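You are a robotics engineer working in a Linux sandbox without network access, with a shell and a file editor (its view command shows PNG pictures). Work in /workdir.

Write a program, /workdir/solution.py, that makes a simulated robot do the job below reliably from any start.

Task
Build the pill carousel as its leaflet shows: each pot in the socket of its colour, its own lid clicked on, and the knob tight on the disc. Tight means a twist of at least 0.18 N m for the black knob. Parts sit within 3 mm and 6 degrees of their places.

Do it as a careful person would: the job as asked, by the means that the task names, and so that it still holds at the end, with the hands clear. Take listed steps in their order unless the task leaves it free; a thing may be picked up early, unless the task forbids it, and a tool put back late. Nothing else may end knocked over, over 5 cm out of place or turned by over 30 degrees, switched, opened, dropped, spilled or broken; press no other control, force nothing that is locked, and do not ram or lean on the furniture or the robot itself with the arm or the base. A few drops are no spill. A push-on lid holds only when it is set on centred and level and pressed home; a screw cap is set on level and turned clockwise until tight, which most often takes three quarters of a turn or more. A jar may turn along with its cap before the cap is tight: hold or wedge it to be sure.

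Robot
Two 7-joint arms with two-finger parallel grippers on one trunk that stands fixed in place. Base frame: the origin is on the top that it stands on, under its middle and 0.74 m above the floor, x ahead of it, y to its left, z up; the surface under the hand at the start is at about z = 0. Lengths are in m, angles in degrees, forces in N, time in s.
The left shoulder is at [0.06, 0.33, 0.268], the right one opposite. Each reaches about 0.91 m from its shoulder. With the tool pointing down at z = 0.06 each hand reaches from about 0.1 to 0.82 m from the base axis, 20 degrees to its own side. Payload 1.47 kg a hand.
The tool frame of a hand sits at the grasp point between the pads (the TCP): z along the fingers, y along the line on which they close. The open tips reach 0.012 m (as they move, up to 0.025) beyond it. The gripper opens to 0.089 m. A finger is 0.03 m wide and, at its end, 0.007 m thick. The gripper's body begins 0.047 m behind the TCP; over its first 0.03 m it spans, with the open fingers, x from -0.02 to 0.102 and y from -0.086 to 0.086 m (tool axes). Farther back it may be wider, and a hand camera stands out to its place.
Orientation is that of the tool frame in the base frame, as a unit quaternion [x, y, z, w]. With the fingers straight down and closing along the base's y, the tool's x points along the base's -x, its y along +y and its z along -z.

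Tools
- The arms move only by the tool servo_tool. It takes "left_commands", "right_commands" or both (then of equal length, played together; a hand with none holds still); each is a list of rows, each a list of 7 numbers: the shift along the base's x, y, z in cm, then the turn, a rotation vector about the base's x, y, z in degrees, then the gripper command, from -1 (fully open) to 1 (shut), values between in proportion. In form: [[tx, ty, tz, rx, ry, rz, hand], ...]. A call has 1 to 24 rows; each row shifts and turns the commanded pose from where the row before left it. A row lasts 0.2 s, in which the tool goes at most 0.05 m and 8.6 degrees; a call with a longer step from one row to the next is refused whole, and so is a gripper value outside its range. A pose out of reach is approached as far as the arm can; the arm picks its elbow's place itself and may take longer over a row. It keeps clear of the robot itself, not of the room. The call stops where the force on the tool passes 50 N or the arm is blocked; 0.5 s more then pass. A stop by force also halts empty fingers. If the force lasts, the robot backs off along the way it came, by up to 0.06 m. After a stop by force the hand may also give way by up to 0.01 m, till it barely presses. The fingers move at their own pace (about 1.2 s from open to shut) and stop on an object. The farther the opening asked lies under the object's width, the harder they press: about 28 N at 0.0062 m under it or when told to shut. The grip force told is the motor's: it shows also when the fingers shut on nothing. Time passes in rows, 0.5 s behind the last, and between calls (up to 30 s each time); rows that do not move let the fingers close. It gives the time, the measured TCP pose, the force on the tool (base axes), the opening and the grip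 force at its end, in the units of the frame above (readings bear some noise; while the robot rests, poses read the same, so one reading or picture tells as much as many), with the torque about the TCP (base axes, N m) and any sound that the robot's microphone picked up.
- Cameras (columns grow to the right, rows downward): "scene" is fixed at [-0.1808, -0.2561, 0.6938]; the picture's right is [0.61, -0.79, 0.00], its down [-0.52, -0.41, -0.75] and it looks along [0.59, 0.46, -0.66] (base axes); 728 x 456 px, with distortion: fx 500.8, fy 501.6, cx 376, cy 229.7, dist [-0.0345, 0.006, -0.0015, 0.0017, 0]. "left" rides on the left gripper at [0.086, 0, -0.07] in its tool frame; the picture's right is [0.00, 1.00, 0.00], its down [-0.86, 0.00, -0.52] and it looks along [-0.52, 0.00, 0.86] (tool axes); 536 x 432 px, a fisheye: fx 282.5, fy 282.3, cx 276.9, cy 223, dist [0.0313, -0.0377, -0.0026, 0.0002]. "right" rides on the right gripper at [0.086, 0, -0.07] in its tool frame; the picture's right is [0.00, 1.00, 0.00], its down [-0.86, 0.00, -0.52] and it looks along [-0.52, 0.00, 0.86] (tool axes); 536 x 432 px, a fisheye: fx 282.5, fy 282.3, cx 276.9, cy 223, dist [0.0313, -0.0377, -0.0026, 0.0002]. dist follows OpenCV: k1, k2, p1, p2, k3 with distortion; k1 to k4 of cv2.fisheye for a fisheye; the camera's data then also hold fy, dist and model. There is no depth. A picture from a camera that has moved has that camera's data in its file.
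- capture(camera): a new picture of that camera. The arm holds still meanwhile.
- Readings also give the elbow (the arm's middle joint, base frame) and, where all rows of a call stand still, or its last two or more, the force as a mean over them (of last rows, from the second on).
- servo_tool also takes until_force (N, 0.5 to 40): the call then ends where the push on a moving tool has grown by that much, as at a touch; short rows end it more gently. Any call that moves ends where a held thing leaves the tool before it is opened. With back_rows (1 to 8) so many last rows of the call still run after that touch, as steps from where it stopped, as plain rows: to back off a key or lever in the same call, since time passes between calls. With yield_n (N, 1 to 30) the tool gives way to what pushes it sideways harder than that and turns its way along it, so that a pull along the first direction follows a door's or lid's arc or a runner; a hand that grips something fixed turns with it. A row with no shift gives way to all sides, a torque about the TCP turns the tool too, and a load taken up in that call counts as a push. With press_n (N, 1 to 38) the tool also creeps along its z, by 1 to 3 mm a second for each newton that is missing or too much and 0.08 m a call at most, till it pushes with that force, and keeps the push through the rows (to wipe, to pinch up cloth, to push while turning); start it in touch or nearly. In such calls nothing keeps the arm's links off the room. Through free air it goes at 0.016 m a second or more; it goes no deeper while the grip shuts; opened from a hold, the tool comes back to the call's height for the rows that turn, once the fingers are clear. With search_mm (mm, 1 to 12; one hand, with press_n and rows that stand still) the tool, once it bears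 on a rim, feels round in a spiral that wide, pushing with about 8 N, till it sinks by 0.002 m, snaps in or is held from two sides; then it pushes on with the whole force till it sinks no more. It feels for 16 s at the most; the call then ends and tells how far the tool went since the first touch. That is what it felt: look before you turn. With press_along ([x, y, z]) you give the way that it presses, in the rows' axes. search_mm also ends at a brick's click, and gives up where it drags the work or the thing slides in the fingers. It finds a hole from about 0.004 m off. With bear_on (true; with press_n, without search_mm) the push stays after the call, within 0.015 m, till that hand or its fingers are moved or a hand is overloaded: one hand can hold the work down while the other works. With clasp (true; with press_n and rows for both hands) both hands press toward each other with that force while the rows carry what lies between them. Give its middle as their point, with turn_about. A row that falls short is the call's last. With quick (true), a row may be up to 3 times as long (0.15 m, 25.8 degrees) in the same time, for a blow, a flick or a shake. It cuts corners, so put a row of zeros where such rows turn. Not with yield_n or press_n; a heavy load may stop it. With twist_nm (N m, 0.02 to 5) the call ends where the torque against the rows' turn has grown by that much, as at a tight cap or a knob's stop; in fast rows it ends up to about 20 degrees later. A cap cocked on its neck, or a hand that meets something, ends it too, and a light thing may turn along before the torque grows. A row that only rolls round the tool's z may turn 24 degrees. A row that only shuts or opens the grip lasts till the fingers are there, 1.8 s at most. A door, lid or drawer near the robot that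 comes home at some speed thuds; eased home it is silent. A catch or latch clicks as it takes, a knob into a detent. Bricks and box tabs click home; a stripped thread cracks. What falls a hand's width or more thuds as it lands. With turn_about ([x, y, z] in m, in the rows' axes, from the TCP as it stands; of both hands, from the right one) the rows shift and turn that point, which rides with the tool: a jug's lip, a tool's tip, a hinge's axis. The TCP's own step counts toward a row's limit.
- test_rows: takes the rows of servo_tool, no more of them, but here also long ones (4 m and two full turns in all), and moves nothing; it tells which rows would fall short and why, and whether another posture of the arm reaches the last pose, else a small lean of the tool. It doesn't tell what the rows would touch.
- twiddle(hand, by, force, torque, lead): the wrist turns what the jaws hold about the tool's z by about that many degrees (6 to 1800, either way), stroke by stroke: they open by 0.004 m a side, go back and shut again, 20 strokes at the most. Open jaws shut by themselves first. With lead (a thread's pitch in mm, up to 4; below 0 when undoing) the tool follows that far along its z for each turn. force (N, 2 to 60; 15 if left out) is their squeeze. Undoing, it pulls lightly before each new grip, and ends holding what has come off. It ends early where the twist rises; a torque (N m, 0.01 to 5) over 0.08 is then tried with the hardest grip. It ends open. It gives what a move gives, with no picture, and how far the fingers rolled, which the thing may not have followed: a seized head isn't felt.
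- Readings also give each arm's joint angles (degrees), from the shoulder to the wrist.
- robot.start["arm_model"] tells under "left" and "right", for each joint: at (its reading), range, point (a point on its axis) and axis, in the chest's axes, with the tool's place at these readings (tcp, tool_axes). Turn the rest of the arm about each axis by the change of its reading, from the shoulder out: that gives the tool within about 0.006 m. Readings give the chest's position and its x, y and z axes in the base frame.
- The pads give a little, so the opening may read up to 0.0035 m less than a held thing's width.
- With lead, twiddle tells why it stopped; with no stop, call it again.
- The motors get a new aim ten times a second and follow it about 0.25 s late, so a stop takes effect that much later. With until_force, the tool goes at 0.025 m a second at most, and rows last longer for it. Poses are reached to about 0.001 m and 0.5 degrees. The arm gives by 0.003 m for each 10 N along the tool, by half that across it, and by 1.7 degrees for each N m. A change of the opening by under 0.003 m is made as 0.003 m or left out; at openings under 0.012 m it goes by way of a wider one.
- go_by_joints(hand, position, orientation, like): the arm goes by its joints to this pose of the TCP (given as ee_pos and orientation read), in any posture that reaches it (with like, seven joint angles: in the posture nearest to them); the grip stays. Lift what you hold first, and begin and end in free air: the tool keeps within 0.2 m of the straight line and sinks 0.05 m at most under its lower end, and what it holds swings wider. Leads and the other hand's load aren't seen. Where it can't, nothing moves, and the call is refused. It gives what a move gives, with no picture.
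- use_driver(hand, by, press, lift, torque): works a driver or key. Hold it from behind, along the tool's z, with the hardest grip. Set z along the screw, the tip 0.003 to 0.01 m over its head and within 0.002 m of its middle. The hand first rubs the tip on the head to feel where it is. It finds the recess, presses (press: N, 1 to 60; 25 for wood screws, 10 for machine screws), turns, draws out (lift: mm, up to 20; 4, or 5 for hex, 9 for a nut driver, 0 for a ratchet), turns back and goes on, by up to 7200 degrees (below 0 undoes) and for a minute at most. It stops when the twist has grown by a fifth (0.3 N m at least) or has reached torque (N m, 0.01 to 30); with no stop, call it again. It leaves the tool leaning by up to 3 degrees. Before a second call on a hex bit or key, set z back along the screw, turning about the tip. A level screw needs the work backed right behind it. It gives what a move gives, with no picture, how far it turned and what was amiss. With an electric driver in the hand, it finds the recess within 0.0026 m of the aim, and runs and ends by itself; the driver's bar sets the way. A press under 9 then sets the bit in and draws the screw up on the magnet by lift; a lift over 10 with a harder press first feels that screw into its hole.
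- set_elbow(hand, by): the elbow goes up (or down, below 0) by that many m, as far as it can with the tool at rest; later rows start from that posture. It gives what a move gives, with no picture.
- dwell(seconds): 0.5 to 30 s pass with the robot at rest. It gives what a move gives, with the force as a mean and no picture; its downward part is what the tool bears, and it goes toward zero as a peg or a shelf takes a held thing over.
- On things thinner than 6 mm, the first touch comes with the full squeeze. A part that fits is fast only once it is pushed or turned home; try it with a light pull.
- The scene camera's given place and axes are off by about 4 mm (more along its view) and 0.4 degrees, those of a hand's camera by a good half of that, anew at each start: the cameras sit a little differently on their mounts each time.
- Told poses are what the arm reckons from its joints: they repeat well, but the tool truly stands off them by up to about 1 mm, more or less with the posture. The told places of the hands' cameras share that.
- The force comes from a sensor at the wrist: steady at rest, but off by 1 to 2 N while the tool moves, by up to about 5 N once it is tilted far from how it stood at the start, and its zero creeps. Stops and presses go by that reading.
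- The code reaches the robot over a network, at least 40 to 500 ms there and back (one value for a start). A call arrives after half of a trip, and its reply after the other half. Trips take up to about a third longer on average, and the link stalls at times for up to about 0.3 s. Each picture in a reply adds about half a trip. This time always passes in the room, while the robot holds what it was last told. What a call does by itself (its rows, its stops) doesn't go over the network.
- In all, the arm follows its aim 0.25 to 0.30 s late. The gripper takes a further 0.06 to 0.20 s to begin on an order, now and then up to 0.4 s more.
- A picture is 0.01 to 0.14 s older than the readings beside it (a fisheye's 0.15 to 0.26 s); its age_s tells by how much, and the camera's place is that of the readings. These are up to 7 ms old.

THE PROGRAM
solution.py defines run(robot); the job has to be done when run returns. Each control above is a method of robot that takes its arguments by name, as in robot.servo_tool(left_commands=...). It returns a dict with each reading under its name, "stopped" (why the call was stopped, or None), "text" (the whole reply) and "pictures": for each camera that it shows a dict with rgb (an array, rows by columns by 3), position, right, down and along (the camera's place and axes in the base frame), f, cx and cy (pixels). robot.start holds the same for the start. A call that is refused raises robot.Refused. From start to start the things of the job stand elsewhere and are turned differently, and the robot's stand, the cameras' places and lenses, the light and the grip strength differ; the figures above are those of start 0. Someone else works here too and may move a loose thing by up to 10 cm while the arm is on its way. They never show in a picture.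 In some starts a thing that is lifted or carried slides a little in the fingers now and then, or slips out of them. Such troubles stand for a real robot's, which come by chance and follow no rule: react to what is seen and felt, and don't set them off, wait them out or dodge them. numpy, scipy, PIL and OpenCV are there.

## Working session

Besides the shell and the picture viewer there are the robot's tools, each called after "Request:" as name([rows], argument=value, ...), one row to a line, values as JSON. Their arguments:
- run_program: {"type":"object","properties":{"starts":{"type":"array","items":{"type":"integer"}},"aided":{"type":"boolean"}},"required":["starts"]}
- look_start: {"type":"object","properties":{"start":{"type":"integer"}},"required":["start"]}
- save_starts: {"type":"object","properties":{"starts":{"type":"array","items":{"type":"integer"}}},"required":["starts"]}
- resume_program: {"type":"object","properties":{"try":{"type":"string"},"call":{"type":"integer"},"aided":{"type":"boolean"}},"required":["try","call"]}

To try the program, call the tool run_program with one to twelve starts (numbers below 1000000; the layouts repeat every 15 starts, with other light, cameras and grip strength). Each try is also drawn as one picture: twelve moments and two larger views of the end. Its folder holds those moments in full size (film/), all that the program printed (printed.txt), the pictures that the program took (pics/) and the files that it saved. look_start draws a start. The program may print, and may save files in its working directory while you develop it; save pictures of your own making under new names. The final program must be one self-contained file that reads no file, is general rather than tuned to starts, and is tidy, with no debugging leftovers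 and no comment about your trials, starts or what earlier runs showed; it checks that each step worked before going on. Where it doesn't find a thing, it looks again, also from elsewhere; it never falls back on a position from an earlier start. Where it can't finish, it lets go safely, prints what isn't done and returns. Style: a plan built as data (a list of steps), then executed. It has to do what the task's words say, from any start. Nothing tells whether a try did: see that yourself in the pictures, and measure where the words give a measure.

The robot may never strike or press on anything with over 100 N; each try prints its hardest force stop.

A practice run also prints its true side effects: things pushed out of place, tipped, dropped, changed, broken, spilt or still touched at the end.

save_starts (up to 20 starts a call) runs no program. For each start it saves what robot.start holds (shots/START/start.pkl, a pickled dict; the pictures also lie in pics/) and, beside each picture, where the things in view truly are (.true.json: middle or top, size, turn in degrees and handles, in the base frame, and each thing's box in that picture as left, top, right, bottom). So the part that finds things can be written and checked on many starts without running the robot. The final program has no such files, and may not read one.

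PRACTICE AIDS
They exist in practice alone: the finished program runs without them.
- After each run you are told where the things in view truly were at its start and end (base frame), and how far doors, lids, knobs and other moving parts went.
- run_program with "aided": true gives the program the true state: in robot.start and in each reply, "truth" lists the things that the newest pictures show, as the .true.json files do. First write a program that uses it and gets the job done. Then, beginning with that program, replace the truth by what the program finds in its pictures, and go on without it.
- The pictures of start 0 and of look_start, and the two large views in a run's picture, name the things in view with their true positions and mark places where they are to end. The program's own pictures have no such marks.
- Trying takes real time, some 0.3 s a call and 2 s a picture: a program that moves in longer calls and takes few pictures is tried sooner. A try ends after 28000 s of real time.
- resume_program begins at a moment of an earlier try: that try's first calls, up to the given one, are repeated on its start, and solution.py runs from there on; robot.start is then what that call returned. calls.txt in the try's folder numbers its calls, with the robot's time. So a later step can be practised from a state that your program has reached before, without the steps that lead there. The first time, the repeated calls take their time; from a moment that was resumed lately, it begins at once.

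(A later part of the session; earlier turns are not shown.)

View /workdir/v/a.png

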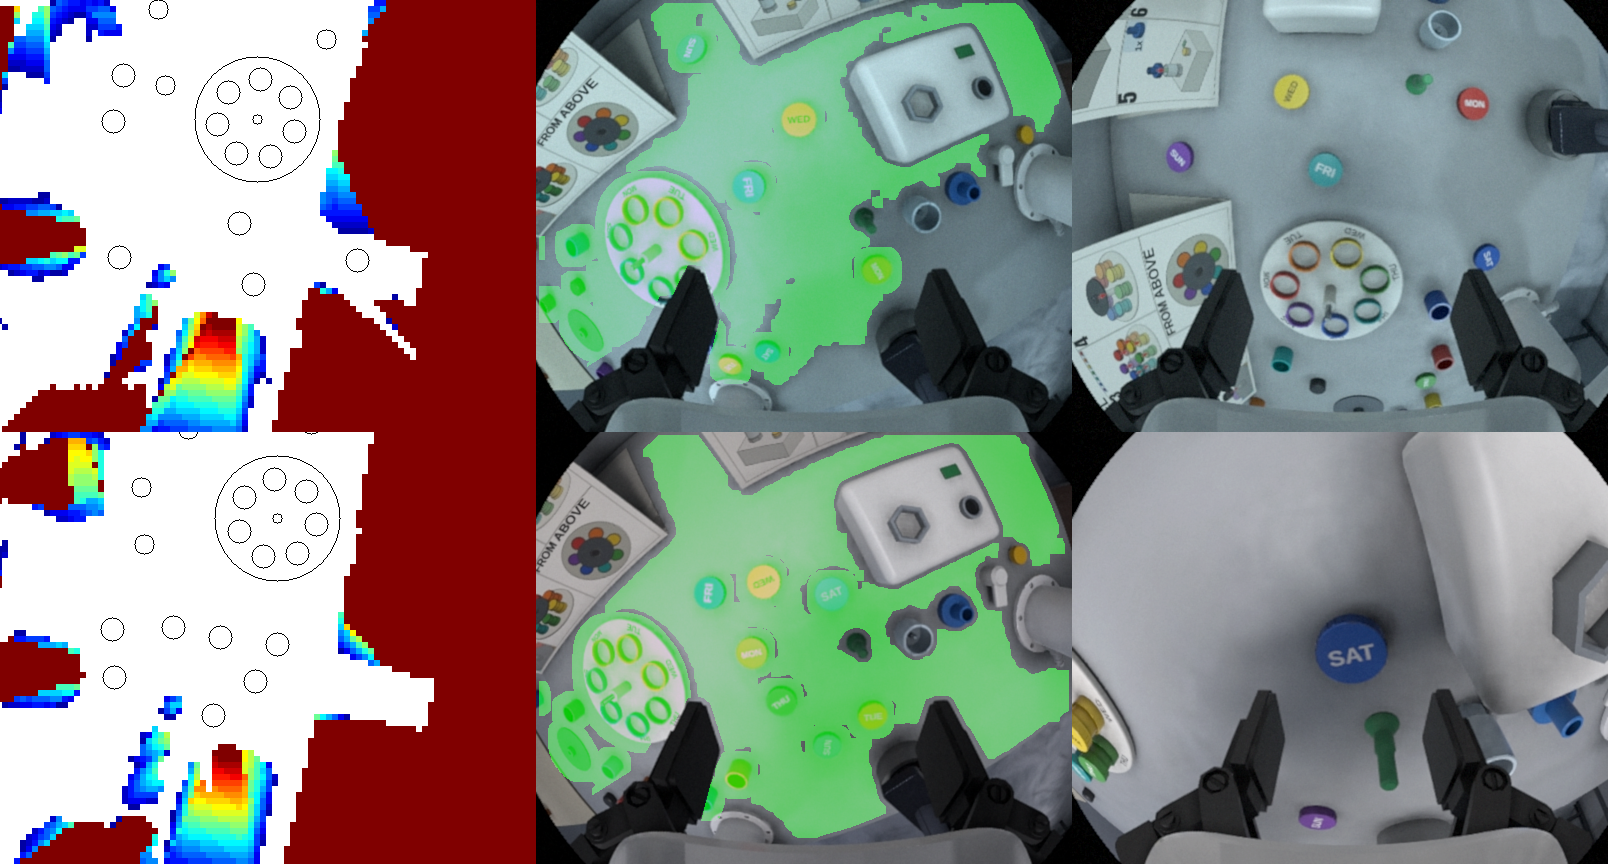

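```bash
cd /workdir && ls && cat mk.sh && wc -l src/* && cat src/10_head.py src/15_things.py
```

```text
__pycache__
dev
mk.sh
pics
runs
shots
solution.py
src
start0
v
#!/bin/sh
cd /workdir; if [ "$1" = final ]; then cat src/[0-8]*.py > solution.py; else cat src/[0-8]*.py src/90_dev.py $1 > solution.py; fi; python3 -m py_compile solution.py && wc -l solution.py
  115 src/10_head.py
  161 src/15_things.py
  259 src/20_vision.py
  140 src/30_room.py
  158 src/40_arm.py
  471 src/50_skills.py
   65 src/60_plan.py
   74 src/90_dev.py
 1443 total
"""Builds the pill carousel: pots into their sockets, lids clicked on, disc, knob.

The hand cameras find the parts and measure them, on the table and in the fingers,
by fitting their outlines.  The plan is a list of steps; each step checks its result
by touch, sound or sight and is tried again when that check fails.

Lengths are in m and angles in degrees.  A pose of a hand is the array
[x, y, z, heading, pitch]: heading is the compass direction of the hand's camera side,
and pitch raises that side by a turn about the line on which the fingers close.
"""
import itertools
from dataclasses import dataclass, field, replace
from functools import cached_property, lru_cache

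import cv2
import numpy as np
from scipy import ndimage
from scipy.spatial.transform import Rotation

# ---------------------------------------------------------------- the kit and the robot

HUES = {"red": 3, "orange": 24, "yellow": 47, "green": 114,
        "teal": 179, "blue": 223, "purple": 273}
COLOURS = list(HUES)  # clockwise round the carousel
KIT = [*itertools.product(("pot", "lid"), COLOURS), ("disc", "grey"), ("knob", "black")]


@dataclass(frozen=True)
class Shape:
    """A round part: its outline as circles (radius, height), and where it is gripped."""
    outline: tuple
    height: float
    grip_width: float = 0.0
    tip_height: float = 0.0

    @cached_property
    def radius(self):
        return max(r for r, _ in self.outline)

    @cached_property
    def points(self):
        circle = compass(np.arange(0.0, 360.0, 5.0))
        return np.vstack([np.c_[r * circle, np.full(len(circle), h)] for r, h in self.outline])


SHAPES = {
    "pot": Shape(((0.0175, 0.0), (0.0179, 0.0345), (0.0175, 0.036)), 0.036, 0.035, 0.0165),
    "lid": Shape(((0.0211, 0.0), (0.0211, 0.0105), (0.0208, 0.0115)), 0.0115, 0.042, 0.002),
    "disc": Shape(((0.0559, 0.0), (0.056, 0.0045)), 0.0045, 0.024, 0.006),
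    "knob": Shape(((0.0156, 0.0), (0.0162, 0.002), (0.0162, 0.019), (0.0145, 0.021)),
                  0.021, 0.0317, 0.003),
    "mouth": Shape(((0.015, 0.036),), 0.036),
    "ring": Shape(((0.02115, 0.0), (0.0214, 0.0125)), 0.0125),
    "plate": Shape(((0.1052, 0.012),), 0.012),
    "post": Shape(((0.009, 0.0), (0.009, 0.04), (0.004, 0.07)), 0.07, 0.018, 0.026),
}
PLATE_RADIUS, PLATE_TOP = 0.106, 0.012
SOCKET_CIRCLE = 0.066
RING_TOP, POT_TOP, LID_TOP, STUD_TOP = 0.024, 0.048, 0.052, 0.082
# Height of a part's foot where it first meets its place, and where it rests when set on.
ENTRY = {"pot": RING_TOP, "lid": POT_TOP, "disc": STUD_TOP, "knob": STUD_TOP}
REST = {"pot": PLATE_TOP, "lid": 0.0403, "disc": 0.0523, "knob": 0.0772}
KNOB_HOME = 0.0695
THREAD_PITCH_MM = 1.25

SHOULDERS = {"left": np.array([0.06, 0.33]), "right": np.array([0.06, -0.33])}
# The robot's own columns, flanges, plugs and camera pole as upright posts: x, y, radius, top.
FIXTURES = [post for x, y in SHOULDERS.values() for post in
            ((x, y, 0.048, 0.31), (x, y, 0.063, 0.014), (x - 0.07, y, 0.03, 0.06))] + [
    (0.0, 0.0, 0.05, 0.1), (0.042, 0.0, 0.036, 0.1), (-0.03, 0.0, 0.04, 1.0), (-0.09, 0.0, 0.04, 1.0)]
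WORK_MIDDLE, WORK_RADIUS = np.array([0.25, 0.26]), 0.58  # the parts lie within this circle
CORNER = WORK_MIDDLE - WORK_RADIUS
CELL, TALLEST = 0.01, 0.27  # the map of other things: its cells, and the highest of them
OPEN = 0.089
NEAR, FAR = 0.2, 0.7  # easy reach from the shoulder with the fingers straight down
UP = np.array([0.0, 0.0, 1.0])


class Trouble(Exception):
    """A step did not go as meant."""


class Slipped(Trouble):
    """The part is no longer in the fingers."""


def wrap(angle):
    return (angle + 180.0) % 360.0 - 180.0


def compass(angle):
    angle = np.radians(angle)
    return np.stack([np.cos(angle), np.sin(angle)], axis=-1)


def bearing(vector):
    return float(np.degrees(np.arctan2(vector[1], vector[0])))


def length(vector):
    return np.linalg.norm(vector, axis=-1)


def unit(vector):
    return vector / np.maximum(length(vector), 1e-12)[..., None]


def attitude(pose):
    """The tool's axes at a pose, or at each of many."""
    return Rotation.from_euler("ZXY", np.insert(pose[..., 3:], 1, 180.0, axis=-1), degrees=True)


def shifted(pose, shift):
    return np.r_[pose[:3] + shift, pose[3:]]



# ---------------------------------------------------------------- the shapes of things

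@dataclass(eq=False)
class Part:
    """A round thing.  foot is the middle of its underside, or None while it is not found;
    lean is the rotation vector that takes it from upright to how it lies."""
    kind: str
    colour: str
    foot: np.ndarray = None
    lean: np.ndarray = field(default_factory=lambda: np.zeros(3))

    def __str__(self):
        return f"{self.colour} {self.kind}"

    @property
    def shape(self):
        return SHAPES[self.kind]

    @property
    def axes(self):
        return cv2.Rodrigues(self.lean)[0]

    @property
    def middle(self):
        return self.foot + self.axes[:, 2] * self.shape.height / 2

    @property
    def tilt(self):
        return float(np.degrees(np.arccos(np.clip(self.axes[2, 2], -1.0, 1.0))))

    def points(self):
        return self.foot + self.shape.points @ self.axes.T

    def features(self):
        """What shows edges: the part's outline and, on a pot, the inner edge of the rim."""
        return [self, replace(self, kind="mouth", colour="shade")][:1 + (self.kind == "pot")]

    def moved(self, change):
        """A copy, shifted by change[:3] and turned by the rotation vector change[3:]."""
        axes = cv2.Rodrigues(np.array(change[3:6]))[0] @ self.axes
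        foot = self.middle + change[:3] - axes[:, 2] * self.shape.height / 2
        return replace(self, foot=foot, lean=Rotation.from_matrix(axes).as_rotvec())

    def cuts(self, starts, ends):
        """Which of these stretches of straight line pass through it."""
        start, run = (starts - self.foot) @ self.axes, (ends - starts) @ self.axes
        faces = (np.array([[0.0], [self.shape.height]]) - start[:, 2]) / (run[:, 2] + 1e-12)
        enter, leave = np.clip(np.sort(faces, axis=0), 0.0, 1.0)
        nearest = -(start[:, :2] * run[:, :2]).sum(1) / ((run[:, :2] ** 2).sum(1) + 1e-12)
        miss = length(start[:, :2] + np.clip(nearest, enter, leave)[:, None] * run[:, :2])
        return (leave > enter) & (miss < self.shape.radius + 0.001)


@dataclass(frozen=True, eq=False)
class Base:
    """The carousel's base: the middle of its underside and the direction of the red socket."""
    foot: np.ndarray
    turn: float

    def direction(self, colour):
        return self.turn - COLOURS.index(colour) * 360.0 / len(COLOURS)

    def socket(self, colour):
        return self.foot + np.r_[SOCKET_CIRCLE * compass(self.direction(colour)), PLATE_TOP]

    def rings(self):
        return [Part("ring", colour, self.socket(colour)) for colour in COLOURS]

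    @property
    def plate(self):
        return Part("plate", "white", self.foot)

    @property
    def post(self):
        return Part("post", "white", self.foot + PLATE_TOP * UP)

    def moved(self, change):
        return Base(self.foot + change[:3], self.turn + np.degrees(change[3]))


def finger_reach(opening):
    """How far the fingertips stand beyond the TCP; they swing on links as they open."""
    return np.sqrt(0.055 ** 2 - (opening / 2 - 0.009) ** 2) - 0.0295


@lru_cache(maxsize=None)
def hand_blocks(opening_mm):
    """The hand as blocks, each a cloud of points along its edges, in the tool's axes."""
    half, tip = opening_mm / 2000.0, finger_reach(opening_mm / 1000.0)
    finger = [(tip, half, half + 0.007), (tip - 0.017, half, half + 0.007),
              (tip - 0.018, half, half + 0.012), (tip - 0.037, half, half + 0.013),
              (tip - 0.062, half + 0.003, half + 0.034), (-0.085, 0.015, 0.056 + 0.6 * half)]
    pairs = [[(z, -0.016, 0.016, side * inner, side * outer) for z, inner, outer in ends]
             for side in (-1, 1) for ends in zip(finger, finger[1:])]
    pairs += [[(-0.075, -0.0375, 0.0375, -0.05, 0.05), (-0.15, -0.0375, 0.0375, -0.05, 0.05)],
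              [(-0.06, 0.07, 0.118, -0.02, 0.02), (-0.1, 0.04, 0.118, -0.02, 0.02)]]
    blocks = []
    for ends in pairs:
        corners = np.array([[(x0, y0, z), (x1, y0, z), (x1, y1, z), (x0, y1, z)]
                            for z, x0, x1, y0, y1 in ends])
        rims = np.linspace(corners, np.roll(corners, 1, axis=1), 4, endpoint=False)
        levels = 2 + int(abs(ends[0][0] - ends[1][0]) / 0.012)
        blocks.append(np.linspace(rims[:, 0], rims[:, 1], levels).reshape(-1, 3))
    wrist = Shape(tuple((0.046, z) for z in np.arange(-0.15, -0.29, -0.025)), 0.0)
    return blocks + [wrist.points[::5]]


@dataclass(frozen=True, eq=False)
class Hold:
    """How a part lies in the fingers: its foot and its attitude, in the tool's axes."""
    part: Part
    foot: np.ndarray
    turn: Rotation

    @classmethod
    def of(cls, part, seen, tool):
        back = tool[1].inv()
        return cls(part, back.apply(seen.foot - tool[0]), back * Rotation.from_rotvec(seen.lean))

    def at(self, tool):
        return replace(self.part, foot=tool[0] + tool[1].apply(self.foot),
                       lean=(tool[1] * self.turn).as_rotvec())

    def points(self):
        return self.foot + self.turn.apply(self.part.shape.points[::4])

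    @property
    def pitch(self):
        """The hand's pitch at which the part is upright."""
        axis = self.turn.apply(UP)
        return bearing([-axis[2], axis[0]])

    def pose(self, foot, heading):
        """The hand's pose at which the part stands upright on that spot."""
        pose = np.r_[foot, heading, self.pitch]
        return shifted(pose, -attitude(pose).apply(self.foot))


def hand_points(poses, opening, hold=None):
    """The points of a hand and its load at each of an array of poses."""
    body = np.vstack(hand_blocks(round(opening * 1000)) + ([hold.points()] if hold else []))
    flat = poses.reshape(-1, 5)
    points = flat[:, None, :3] + body @ attitude(flat).as_matrix().transpose(0, 2, 1)
    return points.reshape(*poses.shape[:-1], -1, 3)


def grasp_pose(part, heading, pitch):
    """The hand's pose for a grip; slanting fingers take a low part with their lower corners."""
    shape, slant = part.shape, abs(np.sin(np.radians(pitch)))
    lowest = min(shape.tip_height, 0.006) if pitch else shape.tip_height
    rise = min(0.015 * slant, 0.25 * max(shape.height - lowest, 0.01))
    aside = np.sign(pitch) * (rise / slant - 0.015) if pitch else 0.0
    pose = np.r_[part.foot + (lowest + rise) * UP, heading, pitch]
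    return shifted(pose, -attitude(pose).apply([aside, 0.0, finger_reach(shape.grip_width)]))


def backed(pose, by):
    """A pose drawn back along the fingers."""
    return shifted(pose, attitude(pose).apply([0.0, 0.0, -by]))
```

```bash
cd /workdir && cat src/20_vision.py src/30_room.py
```

```text
# ---------------------------------------------------------------- seeing

class View:
    """A picture of a hand camera, with the place from which it was taken."""

    def __init__(self, picture, mount, tool, opening):
        self.told = (np.array(picture["position"], float),
                     np.array([picture[key] for key in ("right", "down", "along")], float).T)
        self.focal = np.array([picture["f"], picture["fy"]])
        self.centre = np.array([picture["cx"], picture["cy"]])
        angles = np.linspace(0.0, 1.25, 500)
        bent = angles * np.polyval([*picture["dist"][::-1], 1.0], angles ** 2)
        self.lens = np.r_[angles, np.pi], np.r_[bent, bent[-1] + 1.5]
        self.remount(mount)
        rgb = cv2.GaussianBlur(np.asarray(picture["rgb"], np.float32), (0, 0), 0.7)
        pixels = np.dstack(np.meshgrid(np.arange(rgb.shape[1]), np.arange(rgb.shape[0])))

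        self.clear = (length((pixels - self.centre) / self.focal) < 1.06).astype(np.uint8)
        self.clear[:3] = self.clear[-26:] = self.clear[:, :3] = self.clear[:, -3:] = 0
        for block in hand_blocks(round(opening * 1000))[:-3]:
            corners = self.project(tool[0] + tool[1].apply(block)).round().astype(np.int32)
            cv2.fillConvexPoly(self.clear, cv2.convexHull(corners), 0)

        # The table is grey, and most of what is seen of the work space is table.
        ground = self.on_plane(pixels[::4, ::4], 0.0)[..., :2]
        table = (self.clear[::4, ::4] > 0) & (length(ground - WORK_MIDDLE) < 0.4)
        self.rgb = rgb / np.maximum(np.median(rgb[::4, ::4][table | (table.sum() < 500)], 0), 8)
        hue, saturation, value = cv2.split(cv2.cvtColor(self.rgb, cv2.COLOR_RGB2HSV))
        self.hue, self.saturation = hue, saturation * value / (value + 0.08)
        self.light = np.log(self.rgb.mean(2) + 0.1)

    def remount(self, mount):
        """Corrects the camera's told place by a shift and a turn in its own axes."""
        place, axes = self.told
        self.place = place + axes @ mount[:3]
        self.axes = axes @ cv2.Rodrigues(np.array(mount[3:6]))[0]

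    def project(self, points):
        local = (points - self.place) @ self.axes
        bent = np.interp(np.arctan2(length(local[..., :2]), local[..., 2]), *self.lens)
        return self.centre + self.focal * unit(local[..., :2]) * bent[..., None]

    def on_plane(self, pixels, z):
        flat = (pixels - self.centre) / self.focal
        angle = np.interp(length(flat), *self.lens[::-1])[..., None]
        ray = np.concatenate([unit(flat) * np.sin(angle), np.cos(angle)], -1) @ self.axes.T
        return self.place + ray * ((z - self.place[2]) / np.minimum(ray[..., 2:], -1e-3))

    def tint(self, colour):
        """How much each pixel looks like that colour."""
        if colour in HUES:
            width = 11.0 if HUES[colour] < 60 else 19.0
            return self.saturation * np.clip(1.5 - abs(wrap(self.hue - HUES[colour])) / width, 0, 1)
        greyness = 0.0 if colour == "shade" else -self.saturation
        return (0.5 if colour == "white" else -0.5) * self.light + greyness

    def shows(self, points):
        return sample(self.clear, self.project(points)) > 0

    def silhouette(self, part):
        return cv2.convexHull(self.project(part.points()).astype(np.float32))

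    def edges(self, part, others, window):
        """Points on a part's outline, and across each the nearest edge of the right sense.

        Gives the points (as weights on the part's own), the outline's normals, the edges'
        pixels and whether an edge was found at all."""
        points = part.points()
        pixels = self.project(points)
        loop = cv2.convexHull(pixels.astype(np.float32), returnPoints=False)[:, 0]
        first, second = loop, np.roll(loop, -1)
        along = np.r_[0.0, np.cumsum(length(pixels[second] - pixels[first]))]
        count = int(np.clip(along[-1] / 3.0, 16, 120))
        marks = np.interp(np.arange(count) * along[-1] / count, along, np.arange(len(along)))
        first, second, share = first[marks.astype(int)], second[marks.astype(int)], marks % 1.0
        blend = np.zeros((count, len(points)))
        blend[np.arange(count), first], blend[np.arange(count), second] = 1.0 - share, share
        points, normals = blend @ points, unit(pixels[second] - pixels[first]) @ [[0, -1], [1, 0]]
        pixels = self.project(points)

        margin = 0.0 if part.colour in HUES else 3.0
        seen = (sample(self.clear, pixels + normals * (2 * margin - 3.0)) > 0) & (
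            sample(self.clear, pixels - normals * 4.0) > 0)
        for other in others:
            beyond = 1.0 if other.colour == part.colour else -0.01  # like on like shows no edge
            seen &= ~other.cuts(points + beyond * (points - self.place), self.place)
        blend, pixels, normals = blend[seen], pixels[seen], normals[seen]

        steps = np.arange(-window - 1.5, window + 1.51, 0.25)
        lines = pixels[:, None] + steps[:, None] * normals[:, None]
        tint, rgb = sample(self.tint(part.colour), lines), sample(self.rgb, lines, cv2.INTER_CUBIC)
        steps, slope = steps[6:-6], length(rgb[:, 7:-3] - rgb[:, 3:-7])
        peak = (slope[:, 1:-1] >= slope[:, :-2]) & (slope[:, 1:-1] >= slope[:, 2:])
        worth = (peak * np.sqrt(slope[:, 1:-1]) * np.clip(tint[:, :-12] - tint[:, 12:], 0.0, 0.25))
        best = (worth * np.exp(-0.5 * (steps / window) ** 2)).argmax(1)
        found = worth[np.arange(len(best)), best] > 0.005
        return blend, normals, pixels + normals * steps[best, None], found


def sample(image, pixels, manner=cv2.INTER_LINEAR):
    """An image's values at any array of pixels; zero outside it."""
    flat = np.asarray(pixels, np.float32).reshape(-1, 2)
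    grid = np.resize(flat, (len(flat) // 256 + 1, 256, 2))
    values = cv2.remap(image, grid, None, manner).reshape(-1, *image.shape[2:])
    return values[:len(flat)].reshape(*np.shape(pixels)[:-1], *image.shape[2:])


def fit(views, model, spread, others=(), windows=(7, 4, 2.5, 2), mount=None):
    """Fits the outlines of the parts model(change) to the edges in the views.

    spread tells how far each number of the change may be expected to go.  With a mount,
    its last six correct that.  Gives the change and the share of the outlines on an edge."""
    spread = np.array(spread, float)

    def pose(scaled):
        for view in views if mount is not None else ():
            view.remount(mount + (scaled * spread)[-6:])
        return [feature for part in model(scaled * spread) for feature in part.features()]

    def misses(scaled):
        points = [part.points() for part in pose(scaled)]
        return np.concatenate([((view.project(blend @ points[index]) - edges) * normals).sum(1)
                               for view, index, blend, normals, edges, _ in matches])

    scaled, nudges = np.zeros(len(spread)), 1e-3 * np.eye(len(spread))
    for window in windows:
        parts = pose(scaled)
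        matches = [(view, index, *view.edges(part, [*others, *set(parts) - {part}], window))
                   for view in views for index, part in enumerate(parts)]
        found, miss = np.concatenate([match[-1] for match in matches]), misses(scaled)
        slopes = np.array([misses(scaled + nudge) - miss if size else 0.0 * miss
                           for nudge, size in zip(nudges, spread)]) * 1e3
        for slack in np.geomspace(window, max(0.12 * window, 0.45), 8):
            weighed = slopes * found / (1.0 + (miss / slack) ** 2)
            step = -np.linalg.solve(weighed @ slopes.T + np.eye(len(spread)),
                                    weighed @ miss + scaled)
            scaled, miss = scaled + step, miss + step @ slopes
    pose(scaled)
    return scaled * spread, (found & (abs(miss) < 1.0)).sum() / max(len(miss), 16)


def blobs(view, colour):
    """Convex outlines of the patches of a colour."""
    tint = view.tint(colour) * view.clear
    for level in (0.13, 0.22, 0.33, 0.45):
        mask = cv2.morphologyEx((tint > level).astype(np.uint8), cv2.MORPH_CLOSE, np.ones((3, 3)))
        for contour in cv2.findContours(mask, cv2.RETR_LIST, cv2.CHAIN_APPROX_SIMPLE)[0]:
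            hull = cv2.convexHull(contour).astype(np.float32)
            area = -cv2.contourArea(contour, oriented=True)  # below zero for a hole
            if max(120, 0.6 * cv2.contourArea(hull)) < area < 30000:
                yield hull


def centroid(outline):
    moments = cv2.moments(outline)
    return np.array([moments["m10"], moments["m01"]]) / max(moments["m00"], 1e-6)


def match(view, blob, part):
    """Slides a part, at its height, under a patch; gives it and how well the two overlap."""
    for step in range(2):
        height = part.middle[2]
        start = view.on_plane(centroid(view.silhouette(part)), height) if step else part.middle
        part = replace(part, foot=part.foot + view.on_plane(centroid(blob), height) - start)
        if length(part.foot[:2] - WORK_MIDDLE) > WORK_RADIUS:
            return part, 0.0
    outline = view.silhouette(part)
    shared = cv2.intersectConvexConvex(blob, outline)[0]
    return part, shared / (cv2.contourArea(blob) + cv2.contourArea(outline) - shared)


def ground_grid(cell, z=0.0):
    steps = np.arange(-WORK_RADIUS, WORK_RADIUS, cell)
    x, y = np.meshgrid(steps + WORK_MIDDLE[0], steps + WORK_MIDDLE[1])
    return np.dstack([x, y, np.full_like(x, z)])


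def rounds(view, part, cell=0.002):
    """Places where a circle of a flat part's size stands out from the table by its shade."""
    grid = ground_grid(cell, part.foot[2] + part.shape.height)
    pixels = view.project(grid)
    light = cv2.GaussianBlur(sample(view.light, pixels), (0, 0), 1.0)
    slope = np.dstack(np.gradient(-light if part.colour == "white" else light)[::-1])
    slope *= (cv2.erode(sample(view.clear, pixels), np.ones((7, 7)))
              / (length(slope) + 0.012))[..., None]
    steps = np.arange(-56, 57) * cell
    spokes = np.dstack(np.meshgrid(steps, steps))
    rim = np.exp(-0.5 * ((length(spokes) - part.shape.radius) / (0.5 * cell)) ** 2)
    votes = sum(cv2.filter2D(slope[..., i], -1, unit(spokes)[..., i] * rim / rim.sum())
                for i in range(2))
    peaks = (votes > max(0.2, 0.6 * votes.max())) & (votes == cv2.dilate(votes, np.ones((15, 15))))
    return [(replace(part, foot=np.r_[place[:2], part.foot[2]]), min(0.65 + 0.45 * vote, 0.99))
            for place, vote in zip(grid[peaks], votes[peaks])]


def sightings(views, postures):
    """Where a part may be, in one of these postures: the likeliest first, each with a worth
    that is about a half for each view that shows it plainly."""
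    if postures[0].kind in ("disc", "plate"):
        seen = [rounds(view, postures[0]) for view in views]
    else:
        seen = [[match(view, blob, posture) for blob in blobs(view, postures[0].colour)
                 for posture in postures] for view in views]
    seen = [[(part, overlap ** 16) for part, overlap in found if overlap > 0.65] for found in seen]
    ranked = []
    for part, own in itertools.chain(*seen):
        votes = [max([vote for other, vote in found if other.lean is part.lean
                      and length(other.foot - part.foot) < 0.01], default=0.0) for found in seen]
        ranked.append((part, 0.8 * sum(votes) + 0.2 * own))
    kept = []
    for part, worth in sorted(ranked, key=lambda pair: -pair[1]):
        if all(length(other.middle - part.middle) > 0.015 for other, _ in kept):
            kept.append((part, worth))
    return kept


def find_base(views):
    """The white plate that has the sockets' colours on it, turned to suit them; or None."""
    turns, best, most = np.arange(0.0, 360.0, 2.0), None, 0.5
    for plate, _ in sightings(views, [Part("plate", "white", np.zeros(3))])[:4]:
        votes = np.zeros(len(turns))
        for colour in COLOURS:
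            sockets = np.array([Base(plate.foot, turn).socket(colour) for turn in turns])
            rings = sockets[:, None] + SHAPES["ring"].points[::4] * [0.93, 0.93, 1.0]
            votes += np.max([sample(view.tint(colour), view.project(rings)).mean(1)
                             for view in views], axis=0)
        if votes.max() > most:
            best, most = Base(plate.foot, turns[votes.argmax()]), votes.max()
    return best


def bare_table(view, parts):
    """Mask of the even, grey surface round these parts, and of the parts themselves."""
    light = cv2.GaussianBlur(view.light, (0, 0), 1.0)
    rough = (length(np.dstack(np.gradient(light))) > 0.016) | (view.light < -0.8) | (
        cv2.blur(view.saturation, (5, 5)) > 0.13)
    even = 1 - cv2.dilate(cv2.medianBlur(rough.astype(np.uint8), 3), np.ones((3, 3)))
    known = np.zeros_like(even)
    for part in parts:
        cv2.fillConvexPoly(known, view.silhouette(part).round().astype(np.int32), 1)
    known = cv2.dilate(known, np.ones((17, 17)))
    even = cv2.morphologyEx(even * view.clear * (1 - known), cv2.MORPH_OPEN, np.ones((7, 7)))
    count, labels = cv2.connectedComponents(even)
    beside = np.bincount(labels[cv2.dilate(known, np.ones((15, 15))) * even > 0], minlength=count)
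    return ((beside > 0.2 * beside.max())[labels] | known) * view.clear


def clutter_heights(views, parts):
    """For each cell of the ground, how high something other than these parts may stand."""
    grid = ground_grid(CELL)
    tables = [bare_table(view, parts) for view in views]
    heights = np.full(grid.shape[:2], TALLEST, np.float32)
    for z in np.arange(TALLEST, -0.005, -0.01):
        seen_through = sum(sample(table, view.project(grid + z * UP))
                           for view, table in zip(views, tables))
        heights[seen_through > 0] = z
    return heights


# ---------------------------------------------------------------- the work space

class Room:
    """What stands where, and how a hand gets about among it."""

    def __init__(self):
        self.parts = {(kind, colour): Part(kind, colour) for kind, colour in KIT}
        self.fitted = []
        self.base = None
        self.table = None  # outline of the ground on which the parts were found
        self.leeway = np.ones((*ground_grid(CELL).shape[:2], 2))  # distance from other things

    def loose(self):
        return [part for part in self.parts.values()
                if part.foot is not None and part not in self.fitted]

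    def things(self):
        frame = [self.base.plate, self.base.post, *self.base.rings()] if self.base else []
        return frame + self.fitted + self.loose()

    def place(self, part, base=None):
        """Where a part's foot belongs."""
        base = base or self.base
        middle = base.socket(part.colour) if part.colour in HUES else base.foot
        return np.r_[middle[:2], REST[part.kind]]

    def set_base(self, base):
        self.base = Base(base.foot * [1, 1, 0], base.turn)
        for part in self.fitted:
            part.foot, part.lean = self.place(part), np.zeros(3)

    def chart(self, views):
        """Maps the table and what else stands on it."""
        ground = np.vstack([part.points()[:, :2] for part in self.things()])
        self.table = cv2.convexHull(ground.astype(np.float32))
        heights = clutter_heights(views, self.things())
        for shoulder in SHOULDERS.values():
            heights[length(ground_grid(CELL)[..., :2] - shoulder) < 0.1] = 0.0
        full = heights[..., None] > np.arange(0.0, 0.4, CELL) + 0.015
        self.leeway = CELL * (ndimage.distance_transform_edt(~full)
                              - ndimage.distance_transform_edt(full))

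    def posts(self, beside=None):
        """The known things, but for those at one spot, as upright posts: x, y, radius, top."""
        posts = [*FIXTURES]
        for part in self.things():
            outline, middle = part.points(), part.middle[:2]
            if beside is None or length(middle - beside[:2]) > 0.008:
                hub = 0.013 if part.kind == "disc" else 0.0
                posts.append((*middle, length(outline[:, :2] - middle).max(),
                              outline[:, 2].max() + hub))
        return np.array(posts, np.float32)

    def distances(self, points, beside=None):
        """How far points are from the known things, and from whatever else may stand there."""
        x, y, z = np.moveaxis(points, -1, 0).astype(np.float32)
        known = np.full(x.shape, 0.1, np.float32)
        for post_x, post_y, radius, top in self.posts(beside):
            low = z < top + 0.04
            wide = np.hypot(x[low] - post_x, y[low] - post_y) - radius
            known[low] = np.minimum(known[low], np.maximum(wide, z[low] - top))
        cells = np.array([y - CORNER[1], x - CORNER[0], z]) / CELL
        return known, ndimage.map_coordinates(self.leeway, cells, order=1, mode="nearest")

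    def gaps(self, poses, opening, hold=None, beside=None):
        """The same two distances for a hand and its load, at each of these poses."""
        return [gap.min(-1) for gap in self.distances(hand_points(poses, opening, hold), beside)]

    def relief(self, posts, margin, leeway):
        """A function that gives the height of the ground under points, with things widened."""
        fine = CELL / 3
        levels = ((self.leeway < leeway) * np.arange(self.leeway.shape[2])).max(2) * CELL
        heights = np.kron(levels, np.ones((3, 3)))[1:, 1:].astype(np.float32)
        for x, y, radius, top in sorted(posts.tolist(), key=lambda post: post[3]):
            post = cv2.circle(np.zeros_like(heights), (([x, y] - CORNER) / fine).round().astype(int),
                              round((radius + margin) / fine), top, -1)
            heights = np.maximum(heights, post)
        return lambda points: sample(heights, (points[..., :2] - CORNER) / fine, cv2.INTER_NEAREST)

    def route(self, arm, goal, hold=None):
        """A clear way round the shoulder to a pose: short, and with a load also low and, where
        that costs little, not over other things."""
        start, end = arm.to_polar(arm.pose), arm.to_polar(goal)
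        shares = np.linspace(0.0, 1.0, 25)
        busy = min(max(abs(end - start)[[0, 3, 4]]) / 30.0, 1.0)
        bow = np.minimum(np.minimum(shares, 1.0 - shares) * 4.0, 1.0)
        ways = []
        for bulge, timing in itertools.product((0.0, 0.04, -0.04, 0.09, -0.09, 0.15, -0.15),
                                               ((0.0, 1.0), (0.2, 0.8), (0.1, 0.5), (0.5, 0.9))):
            way = start + shares[:, None] * (end - start)
            way[:, 3:] = start[3:] + (end - start)[3:] * np.interp(shares, timing, [0, 1])[:, None]
            way[:, 1] += (np.clip(way[:, 1] + bulge, NEAR + 0.03, FAR) - way[:, 1]) * bow * busy
            ways.append([arm.polar(*mark) for mark in way])
        ways = np.array(ways)

        opening = max(arm.read("gripper_width"), arm.opening)
        known, other = (gap.min() for gap in self.gaps(ways[0, ::24], opening, hold))
        ground = self.relief(self.posts(), min(known - 0.004, 0.012), min(other - 0.012, 0.018))
        points = hand_points(ways, opening, hold)
        under = ground(points)
        rise = np.where(under > 0.0, under + 0.011 - points[..., 2], -1.0).max(-1)
        need = ways[..., 2] + rise
        need[:, ::24] = np.maximum(need[:, ::24], ways[:, ::24, 2])
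        strides = length(np.diff(ways * [1, 1, 0, 0.002, 0.002], axis=1))
        along = np.cumsum(np.insert(strides, 0, 0.0, axis=1), axis=1)
        fall = np.maximum(abs(along[:, None] - along[..., None]) - 0.025, 0.0)
        floor = min(start[2], end[2]) if hold else ways[..., 2]
        ways[..., 2] = np.maximum((need[:, None] - fall).max(-1), floor)
        ways[..., 2] = np.minimum(ways[..., 2], max(start[2], end[2], 0.33))

        ways = np.insert(ways, [0, 25], [arm.pose, goal], axis=1)
        change = np.diff(ways, axis=1)
        rows = np.maximum(length(change[..., :3]) / 0.04, length(change[..., 3:]) / 8.0)
        risk = 1.0 + (15.0 * ways[..., 2] + 2.0 * (ground(ways) > 0.0)) * bool(hold)
        way = ways[((rows * risk[:, 1:]).sum(1) + 200.0 * (need.max(1) > 0.335)).argmin()]
        # Pauses, so that the corners above the two ends are not cut.
        first = [way[1]] * 2 if way[1, 2] > start[2] + 0.004 else []
        last = [way[-2]] * 2 if way[-2, 2] > end[2] + 0.004 else []
        return [*first, *way[2:-2], *last, goal]

    def base_room(self, middle):
        """How much room the base would have round it, standing there."""
        rim = Part("plate", "white", middle).points()
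        return min([self.distances(rim)[1].min() + 0.008] + [
            length(part.middle[:2] - middle[:2]) - part.shape.radius - PLATE_RADIUS
            for part in self.loose()])

    def free_spots(self, part, near, arm):
        """Places on the table, in easy reach of the left hand, to set a part down."""
        spots = ground_grid(0.02).reshape(-1, 3)
        reach = length(spots[:, :2] - SHOULDERS["left"])
        spots = spots[(reach > NEAR + 0.04) & (reach < 0.55) & (length(spots) > 0.17)
                      & (length(spots[:, :2] - arm.shoulder) < FAR - 0.04)]
        spots = spots[[cv2.pointPolygonTest(self.table, spot[:2].tolist(), True) > 0.02
                       for spot in spots]]
        room = np.minimum(*self.distances(spots)) - part.shape.radius
        worth = np.minimum(room, 0.05) - 0.04 * length(spots[:, :2] - near[:2])
        return [spots[i] for i in np.argsort(-worth)[:12:3] if room[i] > 0.008]
```

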